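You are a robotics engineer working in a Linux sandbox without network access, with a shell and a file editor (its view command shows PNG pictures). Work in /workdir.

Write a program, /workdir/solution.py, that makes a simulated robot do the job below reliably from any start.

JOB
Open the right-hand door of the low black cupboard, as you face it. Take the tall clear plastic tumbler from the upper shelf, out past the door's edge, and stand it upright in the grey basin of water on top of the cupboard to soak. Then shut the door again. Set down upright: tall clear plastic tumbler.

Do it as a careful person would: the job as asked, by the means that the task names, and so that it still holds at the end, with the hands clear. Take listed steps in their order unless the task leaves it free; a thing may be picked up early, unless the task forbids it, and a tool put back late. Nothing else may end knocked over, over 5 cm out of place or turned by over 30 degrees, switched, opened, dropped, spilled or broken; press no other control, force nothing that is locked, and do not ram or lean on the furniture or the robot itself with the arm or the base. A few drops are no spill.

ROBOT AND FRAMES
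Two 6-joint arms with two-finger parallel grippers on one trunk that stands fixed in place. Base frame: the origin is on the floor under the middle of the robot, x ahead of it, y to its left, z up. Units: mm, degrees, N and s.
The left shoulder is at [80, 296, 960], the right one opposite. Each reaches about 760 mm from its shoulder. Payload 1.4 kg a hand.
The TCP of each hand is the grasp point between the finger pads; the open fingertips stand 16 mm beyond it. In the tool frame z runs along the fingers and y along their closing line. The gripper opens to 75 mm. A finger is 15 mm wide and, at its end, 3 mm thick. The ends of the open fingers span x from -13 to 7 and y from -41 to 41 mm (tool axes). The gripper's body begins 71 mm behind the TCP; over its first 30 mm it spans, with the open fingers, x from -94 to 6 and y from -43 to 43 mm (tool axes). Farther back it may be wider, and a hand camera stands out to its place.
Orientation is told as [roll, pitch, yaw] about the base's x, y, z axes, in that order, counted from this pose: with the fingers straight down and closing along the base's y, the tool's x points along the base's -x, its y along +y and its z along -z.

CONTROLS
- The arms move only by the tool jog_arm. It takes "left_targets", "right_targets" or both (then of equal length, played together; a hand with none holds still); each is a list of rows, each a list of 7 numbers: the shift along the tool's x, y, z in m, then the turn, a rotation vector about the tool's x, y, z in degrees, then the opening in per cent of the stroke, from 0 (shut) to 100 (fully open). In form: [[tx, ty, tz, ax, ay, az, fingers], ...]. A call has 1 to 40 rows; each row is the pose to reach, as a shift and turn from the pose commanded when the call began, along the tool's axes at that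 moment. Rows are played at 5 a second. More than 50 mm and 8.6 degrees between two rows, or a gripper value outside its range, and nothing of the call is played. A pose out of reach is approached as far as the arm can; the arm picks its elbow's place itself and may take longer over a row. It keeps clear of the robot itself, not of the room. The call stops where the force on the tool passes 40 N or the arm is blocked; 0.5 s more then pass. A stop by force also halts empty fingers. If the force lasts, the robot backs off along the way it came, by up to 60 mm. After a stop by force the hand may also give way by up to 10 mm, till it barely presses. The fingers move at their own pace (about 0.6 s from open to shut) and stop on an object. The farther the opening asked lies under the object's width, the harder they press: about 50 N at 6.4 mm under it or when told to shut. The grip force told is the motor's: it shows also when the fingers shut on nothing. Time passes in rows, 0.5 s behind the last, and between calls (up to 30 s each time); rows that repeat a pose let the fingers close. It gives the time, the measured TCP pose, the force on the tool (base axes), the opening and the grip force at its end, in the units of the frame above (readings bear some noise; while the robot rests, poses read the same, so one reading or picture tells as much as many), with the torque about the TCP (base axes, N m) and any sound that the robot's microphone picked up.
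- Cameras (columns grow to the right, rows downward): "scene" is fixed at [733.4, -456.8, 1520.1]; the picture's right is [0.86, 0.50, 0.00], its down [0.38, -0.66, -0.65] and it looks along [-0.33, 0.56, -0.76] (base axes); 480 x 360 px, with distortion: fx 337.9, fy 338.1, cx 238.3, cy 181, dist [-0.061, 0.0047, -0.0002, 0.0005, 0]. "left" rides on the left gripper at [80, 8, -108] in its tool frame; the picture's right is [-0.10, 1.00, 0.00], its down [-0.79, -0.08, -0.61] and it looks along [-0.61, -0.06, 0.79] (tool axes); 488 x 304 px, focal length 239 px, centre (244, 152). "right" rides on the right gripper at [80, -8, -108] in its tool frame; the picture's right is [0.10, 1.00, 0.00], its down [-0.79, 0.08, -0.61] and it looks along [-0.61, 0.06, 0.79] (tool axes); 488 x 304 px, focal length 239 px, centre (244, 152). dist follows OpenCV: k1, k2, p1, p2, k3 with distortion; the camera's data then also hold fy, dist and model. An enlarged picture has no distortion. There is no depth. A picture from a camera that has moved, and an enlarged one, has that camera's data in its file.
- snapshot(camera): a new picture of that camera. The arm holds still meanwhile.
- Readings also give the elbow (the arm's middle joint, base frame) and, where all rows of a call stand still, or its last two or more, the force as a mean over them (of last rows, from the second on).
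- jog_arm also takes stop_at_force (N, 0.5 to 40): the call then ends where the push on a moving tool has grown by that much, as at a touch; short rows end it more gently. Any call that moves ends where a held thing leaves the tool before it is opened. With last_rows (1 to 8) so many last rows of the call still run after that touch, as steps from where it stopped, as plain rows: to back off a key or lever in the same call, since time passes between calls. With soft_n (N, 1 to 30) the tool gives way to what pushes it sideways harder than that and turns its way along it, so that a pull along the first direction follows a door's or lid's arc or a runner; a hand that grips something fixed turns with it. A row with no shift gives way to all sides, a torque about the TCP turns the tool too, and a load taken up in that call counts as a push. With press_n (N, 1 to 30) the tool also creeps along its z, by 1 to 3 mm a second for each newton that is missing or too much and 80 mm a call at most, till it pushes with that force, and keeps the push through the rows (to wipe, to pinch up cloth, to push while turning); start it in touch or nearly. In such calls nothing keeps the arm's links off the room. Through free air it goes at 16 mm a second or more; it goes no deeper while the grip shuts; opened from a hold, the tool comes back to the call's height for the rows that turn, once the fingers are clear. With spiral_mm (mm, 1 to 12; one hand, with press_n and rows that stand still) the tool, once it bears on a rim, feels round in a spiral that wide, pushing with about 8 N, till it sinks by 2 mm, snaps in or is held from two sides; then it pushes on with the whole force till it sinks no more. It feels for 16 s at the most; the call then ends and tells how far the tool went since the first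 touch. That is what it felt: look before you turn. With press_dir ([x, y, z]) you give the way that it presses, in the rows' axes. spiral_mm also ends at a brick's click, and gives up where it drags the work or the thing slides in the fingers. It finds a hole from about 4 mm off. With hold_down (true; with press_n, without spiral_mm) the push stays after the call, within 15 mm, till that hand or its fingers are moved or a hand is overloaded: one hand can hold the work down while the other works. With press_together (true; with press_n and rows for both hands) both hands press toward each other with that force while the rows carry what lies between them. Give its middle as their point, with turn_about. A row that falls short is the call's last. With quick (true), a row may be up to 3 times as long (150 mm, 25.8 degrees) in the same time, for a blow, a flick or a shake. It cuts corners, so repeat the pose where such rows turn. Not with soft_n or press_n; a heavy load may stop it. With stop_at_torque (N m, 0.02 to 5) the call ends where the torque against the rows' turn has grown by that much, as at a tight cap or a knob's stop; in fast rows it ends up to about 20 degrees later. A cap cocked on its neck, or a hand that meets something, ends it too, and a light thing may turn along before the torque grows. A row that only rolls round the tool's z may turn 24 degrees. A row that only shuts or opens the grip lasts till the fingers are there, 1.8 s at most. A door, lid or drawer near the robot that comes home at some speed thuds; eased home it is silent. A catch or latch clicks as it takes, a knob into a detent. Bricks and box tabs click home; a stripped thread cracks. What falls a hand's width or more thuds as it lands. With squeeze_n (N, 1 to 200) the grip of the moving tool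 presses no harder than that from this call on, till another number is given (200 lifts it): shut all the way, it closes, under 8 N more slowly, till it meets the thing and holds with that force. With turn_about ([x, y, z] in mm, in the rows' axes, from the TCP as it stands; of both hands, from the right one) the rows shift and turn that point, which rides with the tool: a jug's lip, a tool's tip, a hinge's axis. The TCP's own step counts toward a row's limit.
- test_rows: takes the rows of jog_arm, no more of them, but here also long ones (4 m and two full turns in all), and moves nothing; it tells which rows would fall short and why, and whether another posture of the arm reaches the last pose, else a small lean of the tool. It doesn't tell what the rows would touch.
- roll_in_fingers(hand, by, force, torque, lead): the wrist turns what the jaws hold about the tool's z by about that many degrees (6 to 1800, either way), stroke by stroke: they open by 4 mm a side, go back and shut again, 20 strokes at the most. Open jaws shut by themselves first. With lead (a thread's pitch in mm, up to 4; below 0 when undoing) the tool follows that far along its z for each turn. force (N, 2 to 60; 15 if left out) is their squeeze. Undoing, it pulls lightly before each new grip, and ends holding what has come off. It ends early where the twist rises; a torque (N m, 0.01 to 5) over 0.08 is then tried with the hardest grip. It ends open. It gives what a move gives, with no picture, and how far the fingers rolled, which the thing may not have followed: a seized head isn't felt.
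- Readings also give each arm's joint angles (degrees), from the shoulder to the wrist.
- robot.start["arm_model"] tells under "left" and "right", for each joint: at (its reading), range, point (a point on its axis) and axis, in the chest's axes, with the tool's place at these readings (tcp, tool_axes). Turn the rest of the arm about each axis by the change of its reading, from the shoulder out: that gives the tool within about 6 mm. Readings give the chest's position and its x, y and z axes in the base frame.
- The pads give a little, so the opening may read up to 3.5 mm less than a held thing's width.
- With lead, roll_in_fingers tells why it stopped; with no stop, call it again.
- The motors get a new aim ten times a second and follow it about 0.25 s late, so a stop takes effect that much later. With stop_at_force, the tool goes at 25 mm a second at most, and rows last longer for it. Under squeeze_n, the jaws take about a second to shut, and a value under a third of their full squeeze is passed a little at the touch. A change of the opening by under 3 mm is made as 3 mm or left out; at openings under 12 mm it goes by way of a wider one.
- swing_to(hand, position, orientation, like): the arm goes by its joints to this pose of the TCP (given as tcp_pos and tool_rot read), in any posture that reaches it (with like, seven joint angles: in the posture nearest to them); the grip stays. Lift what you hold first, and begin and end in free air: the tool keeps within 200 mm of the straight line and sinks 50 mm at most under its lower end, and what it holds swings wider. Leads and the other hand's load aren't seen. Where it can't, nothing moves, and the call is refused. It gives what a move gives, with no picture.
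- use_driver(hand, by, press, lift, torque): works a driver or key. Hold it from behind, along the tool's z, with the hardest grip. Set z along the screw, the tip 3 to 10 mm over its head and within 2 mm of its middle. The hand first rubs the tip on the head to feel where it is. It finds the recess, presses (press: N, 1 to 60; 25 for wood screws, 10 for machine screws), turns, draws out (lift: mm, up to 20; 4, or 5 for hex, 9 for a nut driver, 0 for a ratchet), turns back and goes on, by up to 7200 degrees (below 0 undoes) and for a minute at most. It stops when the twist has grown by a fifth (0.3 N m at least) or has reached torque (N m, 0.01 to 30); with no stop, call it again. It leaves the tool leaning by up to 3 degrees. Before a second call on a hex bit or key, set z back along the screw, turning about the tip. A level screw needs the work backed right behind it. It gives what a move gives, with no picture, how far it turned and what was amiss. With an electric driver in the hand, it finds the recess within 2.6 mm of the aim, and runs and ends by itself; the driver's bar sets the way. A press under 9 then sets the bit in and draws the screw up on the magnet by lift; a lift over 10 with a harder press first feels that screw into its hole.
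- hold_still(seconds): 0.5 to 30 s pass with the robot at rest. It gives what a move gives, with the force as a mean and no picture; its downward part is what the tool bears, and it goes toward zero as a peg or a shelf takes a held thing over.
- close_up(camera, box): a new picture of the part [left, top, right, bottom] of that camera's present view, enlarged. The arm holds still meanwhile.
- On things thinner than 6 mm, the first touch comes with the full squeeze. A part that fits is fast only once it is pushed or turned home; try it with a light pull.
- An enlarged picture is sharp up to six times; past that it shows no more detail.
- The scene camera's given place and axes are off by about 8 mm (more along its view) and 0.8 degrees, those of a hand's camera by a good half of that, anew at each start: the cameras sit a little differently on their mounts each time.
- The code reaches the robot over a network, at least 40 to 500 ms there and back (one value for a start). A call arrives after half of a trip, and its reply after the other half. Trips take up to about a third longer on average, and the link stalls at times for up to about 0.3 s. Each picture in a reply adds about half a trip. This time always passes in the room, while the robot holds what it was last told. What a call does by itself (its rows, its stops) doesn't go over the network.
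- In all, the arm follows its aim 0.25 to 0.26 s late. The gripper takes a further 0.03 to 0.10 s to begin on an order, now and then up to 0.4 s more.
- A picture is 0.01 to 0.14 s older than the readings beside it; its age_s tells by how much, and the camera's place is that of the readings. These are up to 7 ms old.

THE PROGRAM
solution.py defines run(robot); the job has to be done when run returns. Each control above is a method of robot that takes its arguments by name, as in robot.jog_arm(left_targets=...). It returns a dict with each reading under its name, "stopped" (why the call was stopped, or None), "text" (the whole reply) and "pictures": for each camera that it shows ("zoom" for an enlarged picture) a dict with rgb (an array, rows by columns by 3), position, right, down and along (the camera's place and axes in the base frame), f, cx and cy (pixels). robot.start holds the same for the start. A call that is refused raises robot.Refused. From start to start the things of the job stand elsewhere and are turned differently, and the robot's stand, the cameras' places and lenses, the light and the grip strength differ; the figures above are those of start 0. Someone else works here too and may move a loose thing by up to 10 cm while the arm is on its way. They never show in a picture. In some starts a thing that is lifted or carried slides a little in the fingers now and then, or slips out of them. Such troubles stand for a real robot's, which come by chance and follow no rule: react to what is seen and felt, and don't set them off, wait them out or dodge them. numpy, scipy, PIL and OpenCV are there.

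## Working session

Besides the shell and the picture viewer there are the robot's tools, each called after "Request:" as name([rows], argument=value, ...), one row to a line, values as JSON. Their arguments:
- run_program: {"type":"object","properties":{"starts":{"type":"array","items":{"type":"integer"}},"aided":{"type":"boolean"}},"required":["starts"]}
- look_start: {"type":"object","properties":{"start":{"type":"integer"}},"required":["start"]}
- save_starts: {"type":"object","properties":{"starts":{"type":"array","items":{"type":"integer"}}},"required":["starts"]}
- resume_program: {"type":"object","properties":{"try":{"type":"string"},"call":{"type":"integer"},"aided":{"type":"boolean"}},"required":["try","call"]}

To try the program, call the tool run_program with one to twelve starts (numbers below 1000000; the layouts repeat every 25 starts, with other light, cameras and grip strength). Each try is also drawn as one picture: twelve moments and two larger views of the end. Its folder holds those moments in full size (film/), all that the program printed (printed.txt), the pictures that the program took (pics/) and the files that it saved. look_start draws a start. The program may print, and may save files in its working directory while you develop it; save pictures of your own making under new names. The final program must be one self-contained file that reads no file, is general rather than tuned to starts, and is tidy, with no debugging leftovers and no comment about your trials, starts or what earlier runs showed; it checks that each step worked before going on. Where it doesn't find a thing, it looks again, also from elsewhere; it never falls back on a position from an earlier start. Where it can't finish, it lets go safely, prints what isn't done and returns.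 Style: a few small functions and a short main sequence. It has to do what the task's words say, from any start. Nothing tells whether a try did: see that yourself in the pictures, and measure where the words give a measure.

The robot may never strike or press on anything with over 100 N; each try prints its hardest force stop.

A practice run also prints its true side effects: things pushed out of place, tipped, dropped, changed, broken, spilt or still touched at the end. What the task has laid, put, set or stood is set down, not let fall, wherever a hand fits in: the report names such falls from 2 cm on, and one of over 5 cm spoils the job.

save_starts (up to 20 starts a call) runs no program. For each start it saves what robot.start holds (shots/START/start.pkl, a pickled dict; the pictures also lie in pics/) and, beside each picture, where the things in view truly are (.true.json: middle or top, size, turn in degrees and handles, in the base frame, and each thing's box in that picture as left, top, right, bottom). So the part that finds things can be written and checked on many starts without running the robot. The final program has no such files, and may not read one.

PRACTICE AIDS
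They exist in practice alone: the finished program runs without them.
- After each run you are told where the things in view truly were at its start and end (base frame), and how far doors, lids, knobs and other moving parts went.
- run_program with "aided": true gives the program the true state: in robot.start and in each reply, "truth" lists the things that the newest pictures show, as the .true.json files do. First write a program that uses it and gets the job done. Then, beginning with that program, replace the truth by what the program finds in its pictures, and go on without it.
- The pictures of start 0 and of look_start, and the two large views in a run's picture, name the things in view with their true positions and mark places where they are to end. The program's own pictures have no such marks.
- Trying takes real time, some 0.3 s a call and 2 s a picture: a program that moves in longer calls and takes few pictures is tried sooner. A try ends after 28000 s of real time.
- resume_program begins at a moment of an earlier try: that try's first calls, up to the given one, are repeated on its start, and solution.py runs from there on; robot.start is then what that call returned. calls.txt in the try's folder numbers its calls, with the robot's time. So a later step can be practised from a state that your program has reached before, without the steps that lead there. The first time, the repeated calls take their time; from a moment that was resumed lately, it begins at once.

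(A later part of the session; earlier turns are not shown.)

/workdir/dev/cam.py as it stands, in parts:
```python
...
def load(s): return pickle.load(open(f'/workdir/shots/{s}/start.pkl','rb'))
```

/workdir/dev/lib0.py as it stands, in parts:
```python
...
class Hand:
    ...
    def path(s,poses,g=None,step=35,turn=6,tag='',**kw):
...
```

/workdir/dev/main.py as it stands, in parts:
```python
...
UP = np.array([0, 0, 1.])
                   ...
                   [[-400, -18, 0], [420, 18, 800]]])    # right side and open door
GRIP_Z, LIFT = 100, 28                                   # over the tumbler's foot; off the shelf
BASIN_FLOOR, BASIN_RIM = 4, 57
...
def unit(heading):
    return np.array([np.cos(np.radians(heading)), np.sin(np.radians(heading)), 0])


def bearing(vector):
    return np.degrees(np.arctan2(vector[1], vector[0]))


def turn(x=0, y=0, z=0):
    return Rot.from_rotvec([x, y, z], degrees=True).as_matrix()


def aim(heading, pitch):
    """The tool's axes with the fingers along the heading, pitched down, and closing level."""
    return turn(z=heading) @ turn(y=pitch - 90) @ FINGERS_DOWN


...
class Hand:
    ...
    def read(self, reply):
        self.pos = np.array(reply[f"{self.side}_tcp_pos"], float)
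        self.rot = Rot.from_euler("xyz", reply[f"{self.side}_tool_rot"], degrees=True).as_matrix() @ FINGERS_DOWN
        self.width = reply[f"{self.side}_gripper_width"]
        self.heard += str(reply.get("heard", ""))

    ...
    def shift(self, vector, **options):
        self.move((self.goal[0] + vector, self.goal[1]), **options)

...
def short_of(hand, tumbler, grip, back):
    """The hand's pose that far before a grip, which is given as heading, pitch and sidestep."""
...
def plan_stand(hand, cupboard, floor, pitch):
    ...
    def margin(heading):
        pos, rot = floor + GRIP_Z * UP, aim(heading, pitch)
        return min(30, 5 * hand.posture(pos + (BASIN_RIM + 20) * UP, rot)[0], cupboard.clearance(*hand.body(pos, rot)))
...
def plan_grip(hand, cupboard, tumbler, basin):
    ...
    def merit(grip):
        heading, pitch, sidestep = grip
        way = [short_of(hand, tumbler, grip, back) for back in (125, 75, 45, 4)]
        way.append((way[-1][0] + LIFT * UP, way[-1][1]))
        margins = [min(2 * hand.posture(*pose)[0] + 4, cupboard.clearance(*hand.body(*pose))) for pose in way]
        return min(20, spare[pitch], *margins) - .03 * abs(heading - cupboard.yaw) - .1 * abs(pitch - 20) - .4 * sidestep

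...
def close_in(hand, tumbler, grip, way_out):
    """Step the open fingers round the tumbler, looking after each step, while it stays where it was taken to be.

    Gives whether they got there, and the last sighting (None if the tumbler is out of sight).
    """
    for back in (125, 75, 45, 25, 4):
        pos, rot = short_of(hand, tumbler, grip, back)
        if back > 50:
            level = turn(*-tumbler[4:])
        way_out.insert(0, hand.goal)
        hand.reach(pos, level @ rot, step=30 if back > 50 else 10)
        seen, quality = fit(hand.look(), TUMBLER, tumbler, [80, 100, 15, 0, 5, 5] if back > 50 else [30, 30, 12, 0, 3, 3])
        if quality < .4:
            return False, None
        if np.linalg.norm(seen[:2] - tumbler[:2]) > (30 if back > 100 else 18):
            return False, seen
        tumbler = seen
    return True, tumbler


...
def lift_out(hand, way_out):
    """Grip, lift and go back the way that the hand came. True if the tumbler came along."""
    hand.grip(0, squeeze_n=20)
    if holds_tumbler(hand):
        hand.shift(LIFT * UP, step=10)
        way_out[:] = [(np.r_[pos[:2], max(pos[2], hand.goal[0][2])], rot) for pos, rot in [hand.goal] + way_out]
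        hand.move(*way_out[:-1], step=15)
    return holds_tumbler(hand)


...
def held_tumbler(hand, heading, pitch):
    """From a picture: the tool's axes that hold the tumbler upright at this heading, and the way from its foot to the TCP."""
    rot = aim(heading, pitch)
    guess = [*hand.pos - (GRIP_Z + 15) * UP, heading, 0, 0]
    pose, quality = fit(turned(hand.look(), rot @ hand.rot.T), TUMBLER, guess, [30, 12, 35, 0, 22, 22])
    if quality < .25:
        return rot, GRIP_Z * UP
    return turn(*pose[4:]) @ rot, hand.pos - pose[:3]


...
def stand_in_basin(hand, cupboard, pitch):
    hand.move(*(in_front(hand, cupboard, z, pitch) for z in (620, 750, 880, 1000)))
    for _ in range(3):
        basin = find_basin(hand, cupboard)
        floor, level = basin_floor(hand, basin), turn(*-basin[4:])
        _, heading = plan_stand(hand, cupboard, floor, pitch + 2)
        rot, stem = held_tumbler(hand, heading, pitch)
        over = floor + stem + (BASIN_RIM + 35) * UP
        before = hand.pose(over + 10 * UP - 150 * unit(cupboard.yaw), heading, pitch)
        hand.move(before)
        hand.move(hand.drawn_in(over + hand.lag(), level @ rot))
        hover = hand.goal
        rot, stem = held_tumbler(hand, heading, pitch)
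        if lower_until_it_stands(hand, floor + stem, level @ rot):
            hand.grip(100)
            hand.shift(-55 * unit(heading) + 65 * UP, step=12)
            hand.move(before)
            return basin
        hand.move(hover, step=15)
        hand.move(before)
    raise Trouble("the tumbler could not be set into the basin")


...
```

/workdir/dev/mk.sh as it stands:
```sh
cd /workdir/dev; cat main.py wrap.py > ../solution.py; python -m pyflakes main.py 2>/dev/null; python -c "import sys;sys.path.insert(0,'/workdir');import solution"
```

View /workdir/runs/025_start165/film.png

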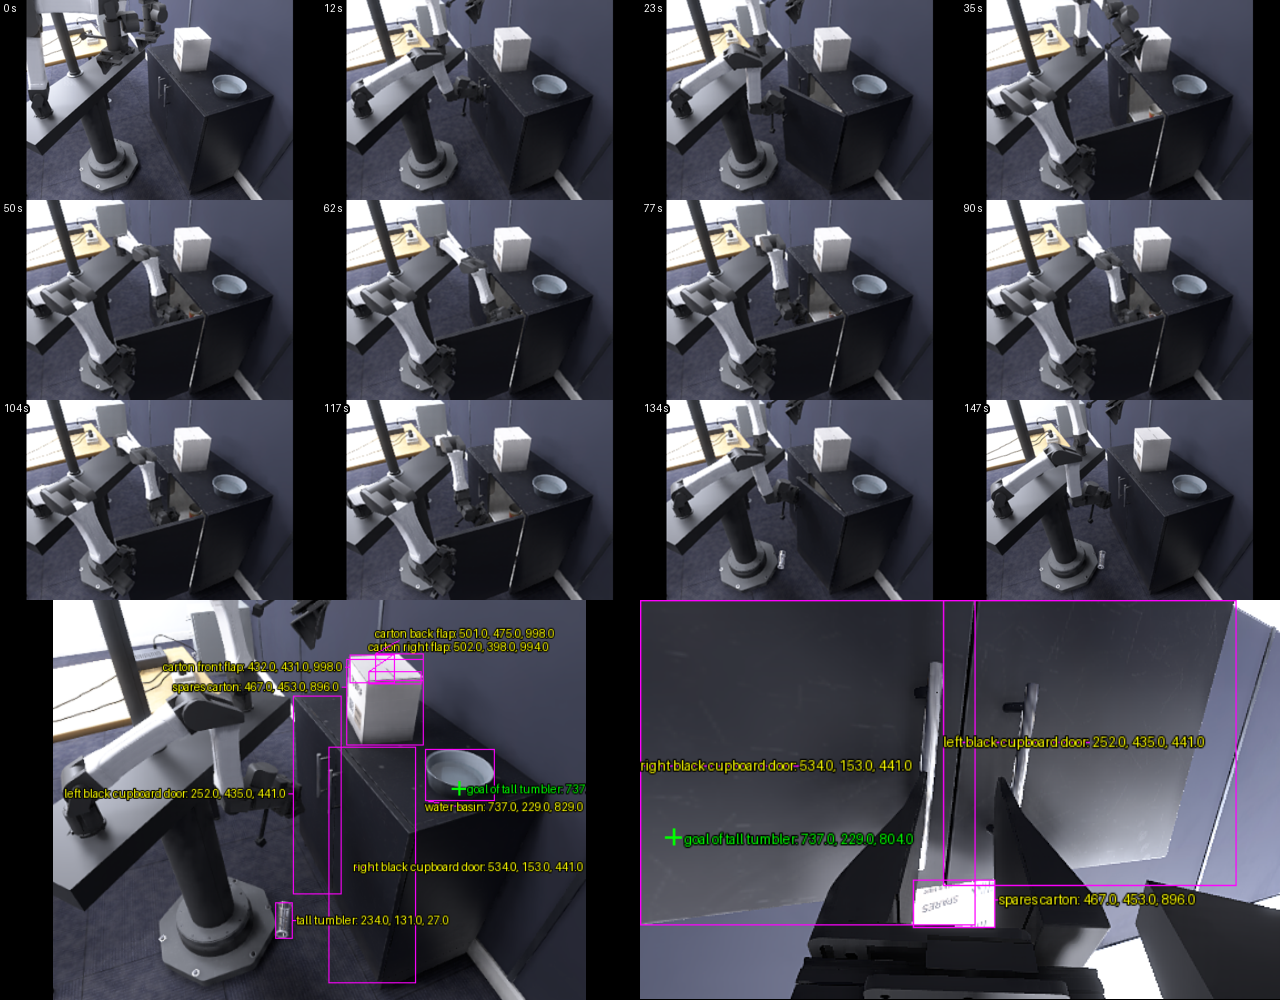

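```bash
cd /workdir; python - <<'E'
import pickle
L=pickle.load(open('runs/025_start165/log.pkl','rb'))
calls=[o for k,o in L if k!='fit']
for i in (58,59,60,61): print(i+1,calls[i]['text'][:900].replace('\n',' | '),'\n')
E
ls runs/025_start165/film runs/025_start165/pics | head -60
for r in runs/02[23]_start*; do grep lift_out $r/notes.txt | awk -v r=$r '{gsub(/[\[\]]/," ");printf "%s ", $7} END{print r}'; done
```

```text
59 time: 97.8 | left_tcp_pos: [577.1, 194.2, 550.5] | left_tool_rot: [-5.8, -67.5, 49.8] | left_ft_force: [3.3, -2.7, 0.5] | left_mean force: [-2.02, 0.47, 2.99] | left_torque: [0.08, 0.21, 0.03] | left_gripper_width: 55.6 | left_grasp_force: 16.3 | left_joint angles: [25.5, 97.5, 0.0, 64.9, -23.5, 149.7, 47.2] | left_elbow: [314.0, 179.0, 925.9] | right_tcp_pos: [434.2, -255.2, 671.8] | right_tool_rot: [3.4, -62.1, 81.7] | right_ft_force: [1.2, 3.8, -4.6] | right_mean force: [1.17, 3.36, -3.52] | right_torque: [-0.11, 0.53, 0.05] | right_gripper_width: 10.8 | right_grasp_force: 30.0 | right_joint angles: [-12.6, 64.8, 0.0, 96.5, 33.9, 28.9, -105.3] | right_elbow: [313.1, -356.3, 1072.9] | left joints allow a turn about the tool's z of: [70.0, -70.0] | chest position: [0.2, -0.0, 960.0] | chest axes: [[1.0, 0.0, -0.0001], [0.0, 1.0, 0.0], [0.0001, 0.0, 1.0]] 

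60 time: 99.7 | left_tcp_pos: [564.5, 199.7, 561.5] | left_tool_rot: [-0.2, -66.9, 44.6] | left_ft_force: [3.2, -0.5, -4.5] | left_torque: [0.01, 0.01, 0.05] | left_gripper_width: 55.6 | left_grasp_force: 15.7 | left_joint angles: [25.6, 93.0, 0.0, 71.9, -23.8, 149.8, 47.1] | left_elbow: [316.1, 178.1, 946.1] | right_tcp_pos: [434.2, -255.2, 671.8] | right_tool_rot: [3.5, -62.1, 81.7] | right_ft_force: [1.4, 3.8, -3.5] | right_torque: [-0.22, 0.39, 0.08] | right_gripper_width: 10.8 | right_grasp_force: 30.6 | right_joint angles: [-12.6, 64.8, 0.0, 96.5, 33.9, 28.9, -105.3] | right_elbow: [313.1, -356.3, 1072.9] | left joints allow a turn about the tool's z of: [170.0, -70.0] | chest position: [0.2, -0.0, 960.0] | chest axes: [[1.0, 0.0, -0.0001], [0.0, 1.0, 0.0], [0.0001, 0.0, 1.0]] 

61 time: 103.5 | left_tcp_pos: [500.6, 127.4, 564.4] | left_tool_rot: [-0.2, -59.8, 45.1] | left_ft_force: [-2.7, 3.2, 2.4] | left_torque: [-0.08, 0.03, -0.03] | left_gripper_width: 28.8 | left_grasp_force: 0.0 | left_joint angles: [36.1, 87.8, 0.0, 73.5, 3.6, 148.6, 72.6] | left_elbow: [288.9, 132.9, 969.9] | right_tcp_pos: [433.9, -254.8, 671.2] | right_tool_rot: [3.7, -62.0, 81.5] | right_ft_force: [-1.3, -0.3, 0.9] | right_torque: [-0.11, -0.01, 0.03] | right_gripper_width: 10.8 | right_grasp_force: 30.5 | right_joint angles: [-12.5, 64.8, 0.0, 96.5, 33.7, 29.0, -105.1] | right_elbow: [313.1, -356.0, 1072.1] | left joints allow a turn about the tool's z of: [200.0, -40.0] | chest position: [0.1, -0.0, 960.0] | chest axes: [[1.0, -0.0001, 0.0], [0.0001, 1.0, 0.0], [0.0, 0.0, 1.0]] | heard: thud | stopped in row 11 (left hand): the held thing left the tool; the commanded pose is now the measured one 

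62 time: 104.8 | left_tcp_pos: [499.8, 128.4, 563.8] | left_tool_rot: [0.1, -59.8, 44.8] | left_ft_force: [0.6, 0.3, -0.3] | left_mean force: [0.53, -0.31, -0.38] | left_torque: [0.0, 0.03, 0.0] | left_gripper_width: 74.8 | left_grasp_force: 0.1 | left_joint angles: [36.1, 87.8, 0.0, 73.7, 3.5, 148.6, 72.5] | left_elbow: [288.9, 132.9, 969.9] | right_tcp_pos: [433.9, -254.6, 671.3] | right_tool_rot: [3.7, -62.0, 81.6] | right_ft_force: [0.4, 0.5, 0.7] | right_mean force: [-0.19, 0.46, 0.13] | right_torque: [0.01, 0.06, 0.1] | right_gripper_width: 10.8 | right_grasp_force: 30.3 | right_joint angles: [-12.4, 64.8, 0.0, 96.5, 33.8, 29.0, -105.1] | right_elbow: [313.1, -356.0, 1072.1] | left joints allow a turn about the tool's z of: [200.0, -40.0] | chest position: [0.1, -0.0, 960.0] | chest axes: [[1.0, 0.0, 0.0], [0.0, 1.0, 0.0], [0.0, 0.0, 1.0]] 

runs/025_start165/film:
00_0s.png
01_12s.png
02_23s.png
03_35s.png
04_50s.png
05_62s.png
06_77s.png
07_90s.png
08_104s.png
09_117s.png
10_134s.png
11_147s.png

runs/025_start165/pics:
000_left.json
000_left.png
000_right.json
000_right.png
000_scene.json
000_scene.png
003_right.json
003_right.png
006_right.json
006_right.png
007_right.json
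007_right.png
009_right.json
009_right.png
030_left.json
030_left.png
034_left.json
034_left.png
035_left.json
035_left.png
038_left.json
038_left.png
040_left.json
040_left.png
042_left.json
042_left.png
045_left.json
045_left.png
047_left.json
047_left.png
059_left.json
059_left.png
060_left.json
060_left.png
063_left.json
063_left.png
065_left.json
065_left.png
067_left.json
067_left.png
070_left.json
070_left.png
072_left.json
072_left.png
082_left.json
544. 564. 565. runs/022_start100
556. 574. 575. runs/022_start101
556. 578. 578. runs/022_start102
547. 563. 563. runs/022_start103
548. 563. 563. runs/022_start104
538. 556. 556. runs/022_start105
536. 555. 559. runs/022_start111
545. 562. 564. runs/022_start112
544. 560. 562. runs/022_start113
551. 571. 573. runs/022_start118
538. 558. 559. runs/022_start123
548. 573. 572. runs/022_start132
542. 558. 558. runs/023_start134
550. 578. 579. runs/023_start135
536. 554. 556. runs/023_start136
546. 562. 562. runs/023_start137
555. 581. 582. runs/023_start139
548. 558. 561. runs/023_start140
560. 572. 572. runs/023_start141
547. 562. 564. runs/023_start142
551. 572. 572. runs/023_start144
550. 558. 563. runs/023_start145
556. 577. 579. runs/023_start146
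550. 566. 565. runs/023_start147
```

```bash
cd /workdir; sh dev/mk.sh; grep -c FAULT solution.py
```

```text
0
```

Request:
run_program(starts=[165])

```text
start 165: the program ran to its end; ended at 127 s after 81 calls; force stops 0; side effects: none; picture: runs/026_start165/film.png
truly, at the start (base frame, mm): right black cupboard door middle [534.0, 153.0, 441.0], turned to 0.0 degrees (shut 0.0, open 108.0); water basin top [737.0, 229.0, 804.0], turned -89.0 degrees; carton front flap middle [432.0, 431.0, 998.0], turned to -0.0 degrees (shut 0.0, open 200.0); carton right flap middle [502.0, 398.0, 994.0], turned to -0.0 degrees (shut 0.0, open 200.0); spares carton middle [467.0, 453.0, 896.0], turned -57.0 degrees; carton back flap middle [501.0, 475.0, 998.0], turned to -0.0 degrees (shut 0.0, open 200.0)
truly, at the end (base frame, mm): right black cupboard door middle [534.0, 153.0, 441.0], turned to 0.0 degrees (shut 0.0, open 108.0); tall tumbler middle [737.0, 211.0, 874.0], turned -134.0 degrees; water basin top [737.0, 229.0, 804.0], turned -89.0 degrees; carton front flap middle [432.0, 431.0, 998.0], turned to -0.0 degrees (shut 0.0, open 200.0); carton right flap middle [502.0, 398.0, 994.0], turned to -0.0 degrees (shut 0.0, open 200.0); carton back flap middle [501.0, 475.0, 998.0], turned to -0.0 degrees (shut 0.0, open 200.0); spares carton middle [467.0, 453.0, 896.0], turned -57.0 degrees; left black cupboard door middle [252.0, 435.0, 441.0], turned to 0.0 degrees (shut 0.0, open 108.0); water basin middle [737.0, 229.0, 829.0], turned -89.0 degrees
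truly, parts that move: right black cupboard door turns from 0 (shut) to 108 (open) degrees: 0 at the start, 0 to 88.3 on the way, 0 at the end; carton front flap turns from 0 (shut) to 200 (open) degrees: -0 at the start, -0 to -0 on the way, -0 at the end; carton right flap turns from 0 (shut) to 200 (open) degrees: -0 at the start, -0 to -0 on the way, -0 at the end; carton back flap turns from 0 (shut) to 200 (open) degrees: -0 at the start, -0 to -0 on the way, -0 at the end; left black cupboard door turns from 0 (shut) to 108 (open) degrees: 0 at the start, 0 to 0 on the way, 0 at the end
```

```bash
cd /workdir; python dev/rep.py '026*' | cut -c1-260; grep -E 'lift_out|stand_in' runs/026_start165/notes.txt | sed 's/  */ /g' | cut -c1-140; python - <<'E'
import pickle,glob,numpy as np
# slides: how the tumbler sat in the fingers at the first look after the carry, against the real lift
for r in sorted(glob.glob('/workdir/runs/02[1-6]_start*')):
    L=pickle.load(open(r+'/log.pkl','rb'))
    f=[o for k,o in L if k=='fit']
    c=[o for o in f if o['who']=='close_in'];h=[o for o in f if o['who']=='held_tumbler']
    if not h: continue
    J=[o for k,o in L if k=='jog_arm' and 45<o['left_gripper_width']<62]
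    stem0=c[-1]['view']['tcp'][2]-c[-1]['pose'][2]
    print(r[14:],'lift %2.0f'%(J[1]['left_tcp_pos'][2]-J[0]['left_tcp_pos'][2]),'F %.0f'%J[1]['left_grasp_force'],'w',[o['left_gripper_width'] for o in J[:6]],'stem %.0f ->'%stem0,[round(o['view']['tcp'][2]-o['pose'][2]) for o in h],[o['pose'][4:].round().tolist() for o in h[:2]])
E
```

```text
026_start165 find_cD:73 calibrF:80,87 grip_hD:73,64 find_bB:76,64 find_tF:51 close_T:51,70,69,70,61 held_tT:55,53 check_B:80 check_T:43
       plan [44.6 20. 0. ] local [ 96. 170. 451.] hinge [664. 15. 0.] yaw 44.6
      width 55.4..55.8 stems [112, 111] tilts [[-2.0, 2.0], [-1.0, 1.0]]
      shut calls 7 click at [6]
 39 lift_out t62 l [614. 203. 550.] hd 44 pt 23 err [ 4. -3. 6.] 1 F [ 3. -2. -0.] w 55.8 
 40 lift_out t63 l [600. 209. 558.] hd 45 pt 24 err [-11. 3. -13.] 2 F [ 3. -1. -5.] w 55.8 
 41 lift_out t66 l [517. 126. 561.] hd 45 pt 37 err [ -8. 7. -11.] 2 F [ 2. 1. -0.] w 55.4 
 42 stand_in_basin t71 l [408. 90. 990.] hd 39 pt 21 err [ -2. 3. -10.] 1 F [ 1. -4. -1.] w 55.4 
 46 stand_in_basin t78 l [ 615. 117. 1018.] hd 24 pt 21 err [-2. 2. -2.] 1 F [ 1. -1. -0.] w 55.4 
 47 stand_in_basin t80 l [ 722. 218. 1009.] hd 22 pt 24 err [-3. 0. -3.] 0 F [-8. 2. -3.] w 55.4 
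 67 stand_in_basin t99 l [727. 218. 921.] hd 22 pt 22 err [ 1. -2. 2.] 1 F [ 5. -1. -0.] w 75.0 
 68 stand_in_basin t102 l [678. 198. 979.] hd 22 pt 23 err [ 2. 1. -5.] 0 F [ 8. -2. -0.] w 75.0 
 69 stand_in_basin t103 l [ 618. 114. 1005.] hd 24 pt 21 err [ 1. -1. -15.] 2 F [ 0. 1. -3.] w 75.0 
021_start56 lift 17 F 19 w [56.0, 56.0, 56.0, 56.0, 56.0, 56.0] stem 100 -> [101, 101] [[-1.0, 3.0], [-2.0, 4.0]]
021_start65 lift 11 F 16 w [55.9, 55.9, 55.9, 55.9, 55.9, 55.9] stem 100 -> [99, 100] [[-2.0, 0.0], [-1.0, 2.0]]
021_start69 lift 19 F 20 w [54.8, 55.5, 55.5, 55.5, 55.5, 55.5] stem 101 -> [114, 112] [[-3.0, 3.0], [-4.0, 4.0]]
021_start83 lift 20 F 17 w [55.3, 54.7, 55.2, 55.2, 55.2, 55.2] stem 102 -> [109, 109] [[-5.0, 6.0], [-5.0, 6.0]]
021_start84 lift 16 F 17 w [56.0, 56.0, 56.0, 54.7, 54.7, 54.7] stem 100 -> [96, 89] [[-2.0, 4.0], [-2.0, 4.0]]
021_start89 lift 25 F 16 w [55.6, 55.6, 55.6, 54.7, 54.7, 54.7] stem 103 -> [99, 96] [[-5.0, 4.0], [-5.0, 5.0]]
021_start91 lift 14 F 16 w [55.9, 55.9, 55.9, 55.9, 55.9, 55.9] stem 100 -> [98, 98] [[-1.0, -0.0], [-0.0, 1.0]]
021_start92 lift 16 F 16 w [56.0, 56.0, 56.0, 56.0, 56.0, 56.0] stem 102 -> [100, 100] [[-0.0, -0.0], [-0.0, -0.0]]
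021_start96 lift 21 F 17 w [55.9, 55.9, 55.9, 55.9, 55.9, 55.9] stem 101 -> [100, 100] [[0.0, -1.0], [1.0, 0.0]]
021_start97 lift 14 F 20 w [55.8, 55.8, 55.8, 55.8, 55.8, 55.8] stem 100 -> [98, 100] [[-1.0, -1.0], [-0.0, -1.0]]
022_start100 lift 20 F 18 w [55.9, 55.9, 55.9, 55.1, 55.1, 55.1] stem 101 -> [110, 111] [[-5.0, 5.0], [-5.0, 6.0]]
022_start101 lift 17 F 21 w [55.9, 56.6, 56.2, 55.5, 55.5, 55.5] stem 100 -> [114, 114] [[-2.0, 2.0], [-2.0, 2.0]]
022_start102 lift 22 F 20 w [56.2, 56.2, 56.2, 56.2, 56.2, 56.2] stem 100 -> [98, 100] [[-2.0, -1.0], [-1.0, 2.0]]
022_start103 lift 17 F 17 w [56.1, 56.1, 56.1, 56.1, 56.1, 56.1] stem 99 -> [97, 99] [[-0.0, 1.0], [0.0, 2.0]]
022_start104 lift 14 F 17 w [56.0, 56.0, 56.0, 56.2, 56.2, 56.2] stem 101 -> [127, 127] [[-6.0, 9.0], [-6.0, 6.0]]
022_start105 lift 17 F 16 w [55.9, 55.9, 55.9, 55.9, 55.9, 55.9] stem 102 -> [101, 110] [[-0.0, -0.0], [2.0, -1.0]]
022_start111 lift 19 F 16 w [56.0, 56.0, 56.0, 56.0, 56.0, 56.0] stem 99 -> [97, 98] [[-1.0, 2.0], [-1.0, 2.0]]
022_start112 lift 17 F 17 w [56.2, 56.2, 56.2, 54.6, 54.2, 54.2] stem 100 -> [97, 97] [[-3.0, 4.0], [-1.0, 4.0]]
022_start113 lift 16 F 18 w [56.0, 56.0, 56.0, 56.0, 56.0, 56.0] stem 101 -> [102, 102] [[-3.0, 2.0], [-3.0, 3.0]]
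022_start118 lift 19 F 18 w [55.9, 56.6, 56.6, 56.2, 56.2, 56.2] stem 99 -> [104, 104] [[-1.0, 1.0], [-1.0, 1.0]]
022_start123 lift 20 F 17 w [56.0, 56.0, 56.0, 56.0, 56.0, 56.0] stem 103 -> [102, 100] [[0.0, 0.0], [2.0, -0.0]]
022_start132 lift 25 F 16 w [55.6, 55.6, 55.6, 55.6, 55.6, 55.6] stem 99 -> [98, 99] [[-1.0, -0.0], [1.0, 1.0]]
023_start134 lift 16 F 16 w [55.8, 55.8, 55.4, 55.4, 55.4, 55.4] stem 103 -> [99, 90] [[-1.0, 0.0], [-1.0, 2.0]]
023_start135 lift 28 F 20 w [56.1, 56.1, 56.1, 56.1, 56.1, 56.1] stem 99 -> [101, 99] [[1.0, 1.0], [2.0, 2.0]]
023_start136 lift 18 F 16 w [56.1, 56.1, 56.1, 56.1, 56.1, 56.1] stem 101 -> [99, 99] [[0.0, 1.0], [1.0, 2.0]]
023_start137 lift 16 F 16 w [56.0, 56.0, 56.0, 56.0, 56.0, 56.0] stem 101 -> [101, 100] [[-0.0, -0.0], [1.0, 1.0]]
023_start139 lift 26 F 17 w [55.8, 55.8, 55.8, 55.8, 55.8, 55.8] stem 102 -> [103, 104] [[-2.0, 0.0], [-2.0, -0.0]]
023_start140 lift 10 F 16 w [55.9, 55.9, 55.9, 54.8, 54.8, 54.8] stem 101 -> [99, 99] [[-1.0, 2.0], [-1.0, 3.0]]
023_start141 lift 12 F 16 w [55.8, 55.8, 55.8, 55.8, 55.8, 55.8] stem 103 -> [100, 101] [[-1.0, -0.0], [-0.0, 1.0]]
023_start142 lift 16 F 17 w [56.0, 56.0, 56.0, 56.0, 56.0, 56.0] stem 101 -> [101, 101] [[-0.0, 1.0], [0.0, -0.0]]
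023_start144 lift 21 F 16 w [54.8, 54.8, 54.8, 54.4, 54.4, 54.4] stem 103 -> [97, 96] [[-5.0, 6.0], [-6.0, 6.0]]
023_start145 lift  7 F 16 w [55.2, 55.2, 55.2, 55.2, 55.2, 55.2] stem 103 -> [100, 101] [[-1.0, -0.0], [0.0, 0.0]]
023_start146 lift 21 F 16 w [55.6, 55.6, 55.6, 55.6, 55.6, 55.6] stem 99 -> [96, 97] [[1.0, -1.0], [1.0, 1.0]]
023_start147 lift 15 F 18 w [55.6, 55.6, 55.6, 55.6, 55.6, 55.6] stem 101 -> [101, 101] [[-1.0, -1.0], [-0.0, 0.0]]
024_start150 lift 19 F 19 w [55.9, 55.9, 55.9, 55.5, 55.5, 55.5] stem 101 -> [90, 91] [[-1.0, 6.0], [-0.0, 6.0]]
024_start151 lift 17 F 17 w [55.9, 55.9, 55.9, 55.9, 55.9, 55.9] stem 101 -> [99, 100, 99, 100] [[-0.0, -0.0], [-1.0, 1.0]]
024_start152 lift 20 F 18 w [56.2, 56.6, 56.6, 56.6, 56.6, 56.6] stem 99 -> [115, 116, 116, 116] [[-1.0, 0.0], [-1.0, 1.0]]
024_start156 lift 17 F 20 w [55.9, 55.9, 55.9, 55.9, 55.9, 55.9] stem 102 -> [99, 103, 100, 99] [[-1.0, 3.0], [-0.0, 3.0]]
024_start160 lift 25 F 17 w [56.1, 56.1, 56.1, 56.1, 56.1, 56.1] stem 95 -> [94, 97] [[1.0, 2.0], [0.0, 4.0]]
024_start171 lift 20 F 18 w [56.1, 56.1, 56.1, 56.1, 56.1, 56.1] stem 101 -> [101, 102, 100, 102] [[-0.0, -1.0], [2.0, -1.0]]
025_start153 lift 17 F 18 w [56.1, 56.1, 56.1, 56.1, 56.1, 56.1] stem 101 -> [99, 101] [[-0.0, 0.0], [0.0, 1.0]]
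025_start154 lift 13 F 16 w [55.9, 55.9, 55.9, 55.9, 55.9, 55.9] stem 101 -> [102, 102] [[-1.0, -0.0], [1.0, 0.0]]
025_start157 lift 24 F 16 w [54.7, 54.7, 54.7, 54.7, 54.7, 54.7] stem 95 -> [96, 96] [[0.0, 0.0], [1.0, 0.0]]
025_start166 lift 13 F 17 w [55.7, 55.7, 55.7, 55.1, 54.8, 54.8] stem 101 -> [98, 99] [[-1.0, 0.0], [-0.0, 1.0]]
025_start169 lift 26 F 16 w [55.1, 55.1, 55.1, 55.1, 55.1, 55.1] stem 100 -> [99, 100] [[-1.0, 2.0], [-2.0, 3.0]]
026_start165 lift  8 F 16 w [55.8, 55.8, 55.4, 55.4, 55.4, 55.4] stem 102 -> [112, 111] [[-2.0, 2.0], [-1.0, 1.0]]
```

View /workdir/runs/025_start165/pics/072_left.png

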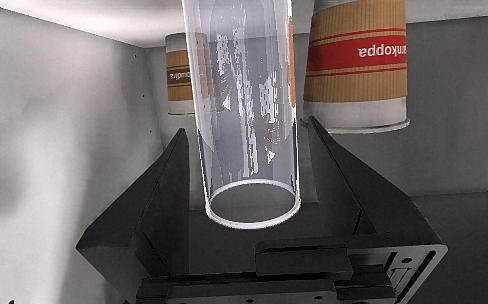

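```bash
cd /workdir; cat > dev/t40.py <<'E'
import pickle,glob,sys,numpy as np
sys.path.insert(0,'/workdir/dev');import main as M
np.set_printoptions(suppress=True,precision=0,linewidth=200)
for r in sorted(sum([glob.glob('/workdir/runs/'+p) for p in sys.argv[1:]],[])):
    L=pickle.load(open(r+'/log.pkl','rb'))
    f=[o for k,o in L if k=='fit']
    c=[o for o in f if o['who']=='close_in'];h=[o for o in f if o['who']=='held_tumbler']
    if not h: continue
    def rel(o):
        # TCP in the tumbler's frame: x along the fingers (TCP beyond the axis is +), y, z over the foot
        v=o['view'];d=v['tcp']-o['pose'][:3];return M.turn(z=-M.bearing(v['axes'][2])+(3.5))@d
    J=[o for k,o in L if k=='jog_arm' and 45<o['left_gripper_width']<62]
    print(r[14:].ljust(13),'w %.1f %.1f'%(J[0]['left_gripper_width'],J[6]['left_gripper_width']),rel(c[-1]),'->',rel(h[0]),rel(h[1]),'tilt',M.turn(z=-h[0]['guess'][3])[:2,:2]@h[0]['pose'][4:])
E
python dev/t40.py '02[0-6]_start*'
```

```text
020_start35   w 56.7 56.7 [ -1.  -5. 113.] -> [ -4.  -0. 113.] [ -2.  -1. 112.] tilt [0. 1.]
020_start45   w 56.3 56.3 [  1.  -1. 116.] -> [ -3.  -1. 113.] [ -3.  -1. 113.] tilt [-1. -0.]
020_start56   w 56.8 56.8 [ -3.   0. 115.] -> [ -3.   0. 113.] [ -1.  -0. 114.] tilt [-1.  0.]
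020_start64   w 56.5 55.4 [ -4.  -7. 113.] -> [ -2.   1. 113.] [ -5.   0. 110.] tilt [0. 3.]
020_start67   w 56.8 56.4 [ -2.  -1. 113.] -> [  2.   1. 131.] [  4.   1. 133.] tilt [-1. -1.]
020_start69   w 55.8 56.0 [ -1.  -7. 117.] -> [ -8.  -0. 130.] [-17.   1. 128.] tilt [1. 8.]
020_start74   w 55.4 55.4 [ -1.  -0. 115.] -> [ -2.  -1. 112.] [ -5.   0. 110.] tilt [-1. -0.]
021_start56   w 56.0 56.0 [ -5.  -1. 100.] -> [ -4.  -0. 101.] [ -2.  -1. 101.] tilt [-1.  4.]
021_start65   w 55.9 55.9 [ -4.  -1. 100.] -> [-4. -1. 99.] [ -2.  -1. 100.] tilt [-1.  1.]
021_start69   w 54.8 55.2 [ -1.  -7. 101.] -> [ -6.  -1. 114.] [ -2.  -0. 112.] tilt [0. 4.]
021_start83   w 55.3 55.2 [ -2.  -1. 102.] -> [ -4.  -0. 109.] [ -4.   0. 109.] tilt [0. 8.]
021_start84   w 56.0 54.7 [ -4.  -0. 100.] -> [-9. -2. 96.] [-8. -2. 89.] tilt [-1.  5.]
021_start89   w 55.6 54.7 [ -2.  -6. 103.] -> [-4. -2. 99.] [-3.  0. 96.] tilt [-0.  6.]
021_start91   w 55.9 55.9 [ -5.  -1. 100.] -> [-4. -1. 98.] [-5. -1. 98.] tilt [-1.  1.]
021_start92   w 56.0 56.0 [ -1.   1. 102.] -> [ -1.  -1. 100.] [ -1.  -1. 100.] tilt [-1. -0.]
021_start96   w 55.9 55.9 [ -1.   1. 101.] -> [ -1.  -2. 100.] [ -2.  -0. 100.] tilt [-0. -1.]
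021_start97   w 55.8 55.8 [ -3.  -1. 100.] -> [-6. -1. 98.] [ -3.  -1. 100.] tilt [-1. -1.]
022_start100  w 55.9 55.1 [ -3.   1. 101.] -> [  3.  -0. 110.] [  3.   0. 111.] tilt [-1.  8.]
022_start101  w 55.9 55.5 [ -2.   1. 100.] -> [  1.   0. 114.] [  2.   1. 114.] tilt [-0.  3.]
022_start102  w 56.2 56.2 [ -4.  -0. 100.] -> [-5. -1. 98.] [ -3.  -0. 100.] tilt [-2.  1.]
022_start103  w 56.1 56.1 [-4.  1. 99.] -> [-6. -0. 97.] [-2. -1. 99.] tilt [0. 1.]
022_start104  w 56.0 55.9 [ -2.  -0. 101.] -> [ -3.  -2. 127.] [ -4.   1. 127.] tilt [ 1. 10.]
022_start105  w 55.9 55.9 [ -3.  -0. 102.] -> [ -0.  -1. 101.] [ -2.   2. 110.] tilt [-0. -0.]
022_start111  w 56.0 56.0 [-6.  2. 99.] -> [-4. -1. 97.] [-2. -0. 98.] tilt [0. 2.]
022_start112  w 56.2 54.2 [ -2.  -0. 100.] -> [ 4.  0. 97.] [ 5.  2. 97.] tilt [0. 5.]
022_start113  w 56.0 56.0 [ -5.  -0. 101.] -> [ -5.   0. 102.] [ -3.  -0. 102.] tilt [-1.  4.]
022_start118  w 55.9 56.2 [-4. -0. 99.] -> [ -3.  -2. 104.] [ -3.  -1. 104.] tilt [0. 2.]
022_start123  w 56.0 56.0 [ -1.  -0. 103.] -> [ -0.  -0. 102.] [ -2.   1. 100.] tilt [0. 0.]
022_start132  w 55.6 55.6 [-2. -6. 99.] -> [-2. -1. 98.] [ 0.  0. 99.] tilt [-0.  0.]
023_start134  w 55.8 55.4 [ -2.   0. 103.] -> [-6. -1. 99.] [-6. -1. 90.] tilt [-1.  0.]
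023_start135  w 56.1 56.1 [-4. -3. 99.] -> [ -3.   1. 101.] [-4.  0. 99.] tilt [2. 0.]
023_start136  w 56.1 56.1 [ -3.   1. 101.] -> [-4. -0. 99.] [-2.  1. 99.] tilt [1. 0.]
023_start137  w 56.0 56.0 [ -3.   0. 101.] -> [ -0.  -2. 101.] [ -1.   0. 100.] tilt [-0.  0.]
023_start139  w 55.8 55.8 [ -3.  -8. 102.] -> [ -2.  -1. 103.] [ -1.  -1. 104.] tilt [-1.  2.]
023_start140  w 55.9 54.8 [ -3.  -1. 101.] -> [-3. -0. 99.] [-2. -0. 99.] tilt [0. 3.]
023_start141  w 55.8 55.8 [ -2.   0. 103.] -> [ -5.  -1. 100.] [ -2.   1. 101.] tilt [-1.  0.]
023_start142  w 56.0 56.0 [ -1.   0. 101.] -> [ -1.  -0. 101.] [ -0.  -1. 101.] tilt [-0.  1.]
023_start144  w 54.8 54.4 [ -1.  -7. 103.] -> [-4.  0. 97.] [-3. -0. 96.] tilt [0. 8.]
023_start145  w 55.2 55.2 [ -3.  -1. 103.] -> [ -3.  -1. 100.] [ -2.  -1. 101.] tilt [-1.  0.]
023_start146  w 55.6 55.6 [-5.  1. 99.] -> [-6. -2. 96.] [-4.  1. 97.] tilt [-0. -1.]
023_start147  w 55.6 55.6 [ -3.  -0. 101.] -> [ -3.   0. 101.] [ -1.  -0. 101.] tilt [-1. -0.]
024_start150  w 55.9 55.5 [ -3.   0. 101.] -> [-2. -1. 90.] [-2. -2. 91.] tilt [-0.  6.]
024_start151  w 55.9 55.9 [ -2.  -0. 101.] -> [-3.  0. 99.] [ -1.  -0. 100.] tilt [-0.  0.]
024_start152  w 56.2 56.6 [-3.  1. 99.] -> [ -4.  -0. 115.] [ -1.   1. 116.] tilt [-1.  1.]
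024_start156  w 55.9 55.9 [ -3.   0. 102.] -> [-3. -1. 99.] [  1.  -1. 103.] tilt [-1.  3.]
024_start160  w 56.1 56.1 [-5.  1. 95.] -> [-2. -1. 94.] [-1. -1. 97.] tilt [2. 2.]
024_start171  w 56.1 56.1 [ -5.  -1. 101.] -> [ -3.  -2. 101.] [ -1.   1. 102.] tilt [-1. -1.]
025_start153  w 56.1 56.1 [ -4.  -1. 101.] -> [-6. -1. 99.] [ -4.  -0. 101.] tilt [-0.  0.]
025_start154  w 55.9 55.9 [ -3.  -0. 101.] -> [  1.   0. 102.] [  0.  -0. 102.] tilt [-1.  0.]
025_start157  w 54.7 54.7 [-6. -1. 95.] -> [-3. -1. 96.] [-2. -0. 96.] tilt [1. 0.]
025_start166  w 55.7 54.8 [ -2.   0. 101.] -> [-8. -0. 98.] [-6.  0. 99.] tilt [-0.  1.]
025_start169  w 55.1 55.1 [ -2.   1. 100.] -> [-2. -1. 99.] [ -2.  -0. 100.] tilt [1. 2.]
026_start165  w 55.8 55.4 [ -2.  -2. 102.] -> [ -7.  -1. 112.] [ -8.  -1. 111.] tilt [-1.  3.]
```

```bash
cd /workdir; cat dev/t27.py; python - <<'E'
import pickle,glob,numpy as np,collections
D={}
for r in sorted(glob.glob('/workdir/runs/0*_start*')):
    try: L=pickle.load(open(r+'/log.pkl','rb'))
    except Exception: continue
    s=int(r.split('start')[-1])%25
    for e in L:
        o=e[-1] if isinstance(e,tuple) else e
        T=o.get('truth') if isinstance(o,dict) else None
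        if not T: continue
        t=[x for x in T if x['name']=='tall tumbler' and x.get('centre',[0,0,999])[2]<600]
        if not t: continue
        c=np.array(t[0]['centre'])
        for x in T:
            if 'centre' in x and 440<x['centre'][2]<600 and x['name']!='tall tumbler' and 'door' not in x['name']:
                d=np.array(x['centre'])-c;a=np.radians(45)
                D.setdefault(s,{}).setdefault(x['name'],(int(d[0]*np.cos(a)+d[1]*np.sin(a)),int(-d[0]*np.sin(a)+d[1]*np.cos(a)),np.round(x.get('size',0)).tolist()))
for s in sorted(D): print(s,sorted(D[s].items(),key=lambda kv:np.hypot(*kv[1][:2]))[:3])
E
```

```text
import pickle,time
from main import *
from multiprocessing import Pool
np.set_printoptions(suppress=True,precision=0,linewidth=200)
class Rb: start=pickle.load(open('/workdir/shots/0/start.pkl','rb'))
H=Hand(Rb,'left');lay=pickle.load(open('lay.pkl','rb'))
def one(k):
    d=lay[k]
    if len(d)<3: return '%d ?'%k
    C=Cupboard(np.r_[d['h'],0]+turn(z=45)@HANDLE,45);t=np.r_[d['t'][:2],449,45,0,0];t0=time.time()
    try: g=plan_grip(H,C,t,np.r_[d['b'],800,0,0,0])
    except Trouble: return '%d out of reach'%k
    out='%2d %s hinge %s %s %.0fs'%(k,C.local(t[:3])[:2],np.array(d['h']),np.array(g),time.time()-t0)
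    for b in(125,75,45,4,-4):
        pos,rot=short_of(H,t,g,abs(b));pos=pos+(b<0)*LIFT*UP;P,R=H.body(pos,rot)
        out+=' | r%.0f f%.0f m%.0f h%.0f'%(H.posture(pos,rot)[0],*(min(C.clearance(P[a],R[a]),99) for a in(slice(12),slice(12,15),slice(15,None))))
    return out+' stand %.0f h%.0f'%plan_stand(H,C,basin_floor(H,np.r_[d['b'],800]),g[1]+2)
with Pool(2) as p: print('\n'.join(p.map(one,sorted(lay))))
0 [('paper cup', (95, -9, [90.0, 88.0, 112.0]))]
1 [('paper cup', (95, -9, [90.0, 88.0, 112.0]))]
2 [('paper cup', (94, -9, [90.0, 88.0, 112.0]))]
3 [('paper cup', (94, -9, [90.0, 88.0, 112.0]))]
4 [('paper cup', (127, 91, [90.0, 88.0, 112.0]))]
5 [('paper cup', (94, -9, [90.0, 88.0, 112.0]))]
6 [('paper cup', (94, -8, [90.0, 88.0, 112.0]))]
7 [('paper cup', (95, -9, [90.0, 88.0, 112.0])), ('kitchen roll', (67, 311, [112.0, 112.0, 230.0]))]
8 [('paper cup', (46, -115, [90.0, 88.0, 112.0])), ('kitchen roll', (19, 314, [112.0, 112.0, 230.0]))]
9 [('paper cup', (105, -33, [90.0, 88.0, 112.0]))]
10 [('paper cup', (94, -8, [90.0, 88.0, 112.0]))]
11 [('paper cup', (94, -8, [90.0, 88.0, 112.0]))]
12 [('paper cup', (94, -8, [90.0, 88.0, 112.0]))]
13 [('paper cup', (94, -8, [90.0, 88.0, 112.0]))]
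14 [('paper cup', (94, -8, [90.0, 88.0, 112.0])), ('kitchen roll', (66, 305, [112.0, 112.0, 230.0]))]
15 [('paper cup', (53, 111, [90.0, 88.0, 112.0]))]
16 [('paper cup', (74, 127, [90.0, 88.0, 112.0]))]
17 [('paper cup', (95, -9, [90.0, 88.0, 112.0]))]
18 [('paper cup', (94, -8, [90.0, 88.0, 112.0]))]
19 [('paper cup', (62, -123, [90.0, 88.0, 112.0])), ('kitchen roll', (35, 306, [112.0, 112.0, 230.0]))]
20 [('paper cup', (94, -8, [90.0, 88.0, 112.0]))]
21 [('paper cup', (94, -9, [90.0, 88.0, 112.0]))]
22 [('paper cup', (102, -14, [90.0, 88.0, 112.0]))]
23 [('paper cup', (94, -9, [90.0, 88.0, 112.0]))]
24 [('paper cup', (82, 130, [90.0, 88.0, 112.0]))]
```

```bash
cd /workdir/dev; cp main.py main_v3.py; python t27.py > /tmp/before.txt; python - <<'E'
s=open('main.py').read()
def rep(a,b):
    global s
    assert s.count(a)==1,a
    s=s.replace(a,b)
rep("GRIP_Z, LIFT = 100, 28                                   # over the tumbler's foot; off the shelf",
    "GRIP_Z, SEAT, LIFT = 100, 6, 28                          # over the tumbler's foot; past its axis; off the shelf")
rep("for back in (125, 75, 45, 4)]","for back in (125, 75, 45, -SEAT)]")
rep("for back in (125, 75, 45, 25, 4):","for back in (125, 75, 45, 20, -SEAT):")
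rep("pos, rot = floor + GRIP_Z * UP, aim(heading, pitch)","pos, rot = floor + GRIP_Z * UP + SEAT * unit(heading), aim(heading, pitch)")
rep("""        hand.shift(LIFT * UP, step=10)
        way_out[:]""","""        height = hand.pos[2] + LIFT
        for _ in range(2):
            hand.shift((height - hand.pos[2]) * UP, step=10)
        way_out[:]""")
rep("        return rot, GRIP_Z * UP\n","        return rot, GRIP_Z * UP + SEAT * unit(heading)\n")
rep("hand.shift(-55 * unit(heading) + 65 * UP, step=12)","hand.shift(-65 * unit(heading) + 65 * UP, step=12)")
open('main.py','w').write(s)
t=open('t27.py').read()
t=t.replace("for b in(125,75,45,4,-4):","for b in(125,75,45,4,-4):").replace("short_of(H,t,g,abs(b))","short_of(H,t,g,b if b>10 else -SEAT)")
open('t27.py','w').write(t)
E
python t27.py > /tmp/after.txt; for f in before after; do echo $f; sed -E 's/hinge \[[^]]*\]//; s/ [0-9]+s \|[^|]*\|[^|]*\|[^|]*\|/ |/' /tmp/$f.txt; done
```

```text
before
 0 [ 63. 276.]  [45 20  0] | r25 f55 m69 h62 | r27 f58 m52 h62 stand 30 h39
 1 [ 62. 249.]  [45 20  0] | r23 f70 m65 h89 | r30 f71 m49 h89 stand 30 h45
 2 [ 63. 301.]  [45 20  0] | r19 f49 m67 h37 | r19 f49 m51 h37 stand 30 h45
 3 [ 63. 275.]  [45 20  0] | r22 f63 m76 h63 | r25 f62 m58 h63 stand 30 h45
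 4 [ 60. 228.]  [45 20  0] | r19 f77 m71 h95 | r26 f74 m54 h97 stand 30 h39
 5 [ 64. 256.]  [45 20  0] | r25 f57 m70 h82 | r28 f59 m53 h82 stand 30 h45
 6 [ 63. 286.]  [45 12  0] | r16 f54 m94 h52 | r19 f56 m77 h52 stand 15 h18
 7 [ 62. 359.]  [75 20  5] | r18 f20 m93 h6 | r18 f19 m82 h6 stand 30 h45
 8 [111. 356.]  [69 12  0] | r16 f-0 m58 h16 | r16 f4 m30 h16 stand 23 h45
 9 [ 52. 277.]  [45 16  0] | r20 f67 m95 h61 | r21 f70 m78 h61 stand 20 h12
10 [ 64. 358.]  [75 20  5] | r18 f18 m94 h8 | r18 f18 m82 h8 stand 30 h42
11 [ 64. 267.]  [45 20  0] | r13 f57 m61 h71 | r13 f61 m45 h71 stand 30 h45
12 [ 63. 262.]  [45 20  0] | r24 f62 m73 h76 | r26 f62 m56 h76 stand 30 h39
13 [ 63. 308.]  [45 20  0] | r24 f41 m73 h30 | r26 f41 m56 h30 stand 30 h45
14 [ 63. 366.]  [81 16  5] | r14 f21 m99 h6 | r14 f18 m88 h6 stand 30 h45
15 [105. 180.]  [45 20  0] | r10 f35 m47 h62 | r17 f29 m23 h82 stand 30 h27
16 [ 84. 121.]  [39 20  0] | r18 f59 m41 h46 | r24 f56 m31 h46 stand 30 h45
17 [ 62. 279.]  [45 20  0] | r23 f68 m66 h59 | r29 f69 m50 h59 stand 20 h12
18 [ 63. 262.]  [45 20  0] | r24 f68 m64 h76 | r28 f69 m48 h76 stand 30 h45
19 [ 95. 363.]  [72 12  5] | r11 f12 m81 h11 | r11 f13 m65 h11 stand 23 h45
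20 [ 63. 252.]  [33 20  0] | r10 f40 m65 h73 | r18 f45 m50 h73 stand 30 h27
21 [ 63. 281.]  [45 20  0] | r10 f45 m65 h57 | r10 f51 m49 h57 stand 30 h45
22 [ 55. 264.]  [45 20  0] | r21 f70 m83 h74 | r24 f68 m66 h74 stand 30 h24
23 [ 64. 283.]  [45 20  0] | r25 f54 m68 h55 | r25 f57 m51 h55 stand 30 h45
24 [ 76. 118.]  [36 20  0] | r11 f70 m45 h45 | r19 f64 m39 h45 stand 30 h45
after
 0 [ 63. 276.]  [45 20  0] | r25 f47 m61 h62 | r26 f50 m43 h62 stand 30 h36
 1 [ 62. 249.]  [45 20  0] | r23 f62 m57 h88 | r29 f63 m40 h89 stand 30 h45
 2 [ 63. 301.]  [45 20  0] | r18 f43 m59 h37 | r18 f44 m41 h37 stand 30 h45
 3 [ 63. 275.]  [45 20  0] | r21 f55 m67 h63 | r26 f54 m48 h63 stand 30 h45
 4 [ 60. 228.]  [45 20  0] | r19 f69 m63 h90 | r25 f66 m45 h92 stand 30 h36
 5 [ 64. 256.]  [45 20  0] | r25 f49 m61 h82 | r29 f51 m43 h82 stand 30 h45
 6 [ 63. 286.]  [45 12  0] | r16 f48 m85 h52 | r20 f50 m68 h52 stand 10 h18
 7 [ 62. 359.]  [75 24  5] | r22 f8 m79 h4 | r22 f8 m58 h4 stand 30 h45
 8 [111. 356.]  [69 12  0] | r17 f-8 m53 h20 | r17 f-3 m26 h20 stand 23 h45
 9 [ 52. 277.]  [45 12  0] | r16 f59 m95 h61 | r19 f62 m78 h61 stand 21 h18
10 [ 64. 358.]  [75 24  5] | r22 f7 m80 h5 | r22 f7 m58 h5 stand 30 h36
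11 [ 64. 267.]  [45 20  0] | r14 f49 m53 h71 | r13 f54 m36 h71 stand 30 h45
12 [ 63. 262.]  [45 20  0] | r24 f54 m65 h76 | r27 f54 m46 h76 stand 30 h39
13 [ 63. 308.]  [45 20  0] | r24 f35 m65 h30 | r27 f36 m46 h30 stand 30 h45
14 [ 63. 366.]  [78 12  5] | r10 f30 m93 h3 | r10 f28 m79 h3 stand 23 h45
15 [105. 180.]  [42 16  0] | r9 f38 m47 h45 | r17 f31 m23 h67 stand 30 h30
16 [ 84. 121.]  [39 20  0] | r17 f52 m41 h44 | r23 f48 m22 h44 stand 30 h45
17 [ 62. 279.]  [45 16  0] | r19 f64 m70 h59 | r25 f65 m52 h59 stand 23 h21
18 [ 63. 262.]  [45 20  0] | r23 f60 m56 h76 | r28 f61 m39 h76 stand 30 h45
19 [ 95. 363.]  [72 12  0] | r11 f7 m71 h6 | r11 f9 m55 h6 stand 23 h45
20 [ 63. 252.]  [33 20  0] | r8 f34 m57 h76 | r15 f41 m41 h76 stand 30 h24
21 [ 63. 281.]  [45 20  0] | r10 f37 m57 h57 | r10 f42 m39 h57 stand 30 h45
22 [ 55. 264.]  [45 20  0] | r21 f62 m74 h74 | r25 f60 m56 h74 stand 30 h21
23 [ 64. 283.]  [45 20  0] | r24 f46 m60 h55 | r24 f49 m42 h55 stand 30 h45
24 [ 76. 118.]  [36 20  0] | r9 f63 m44 h43 | r17 f56 m30 h43 stand 30 h45
```

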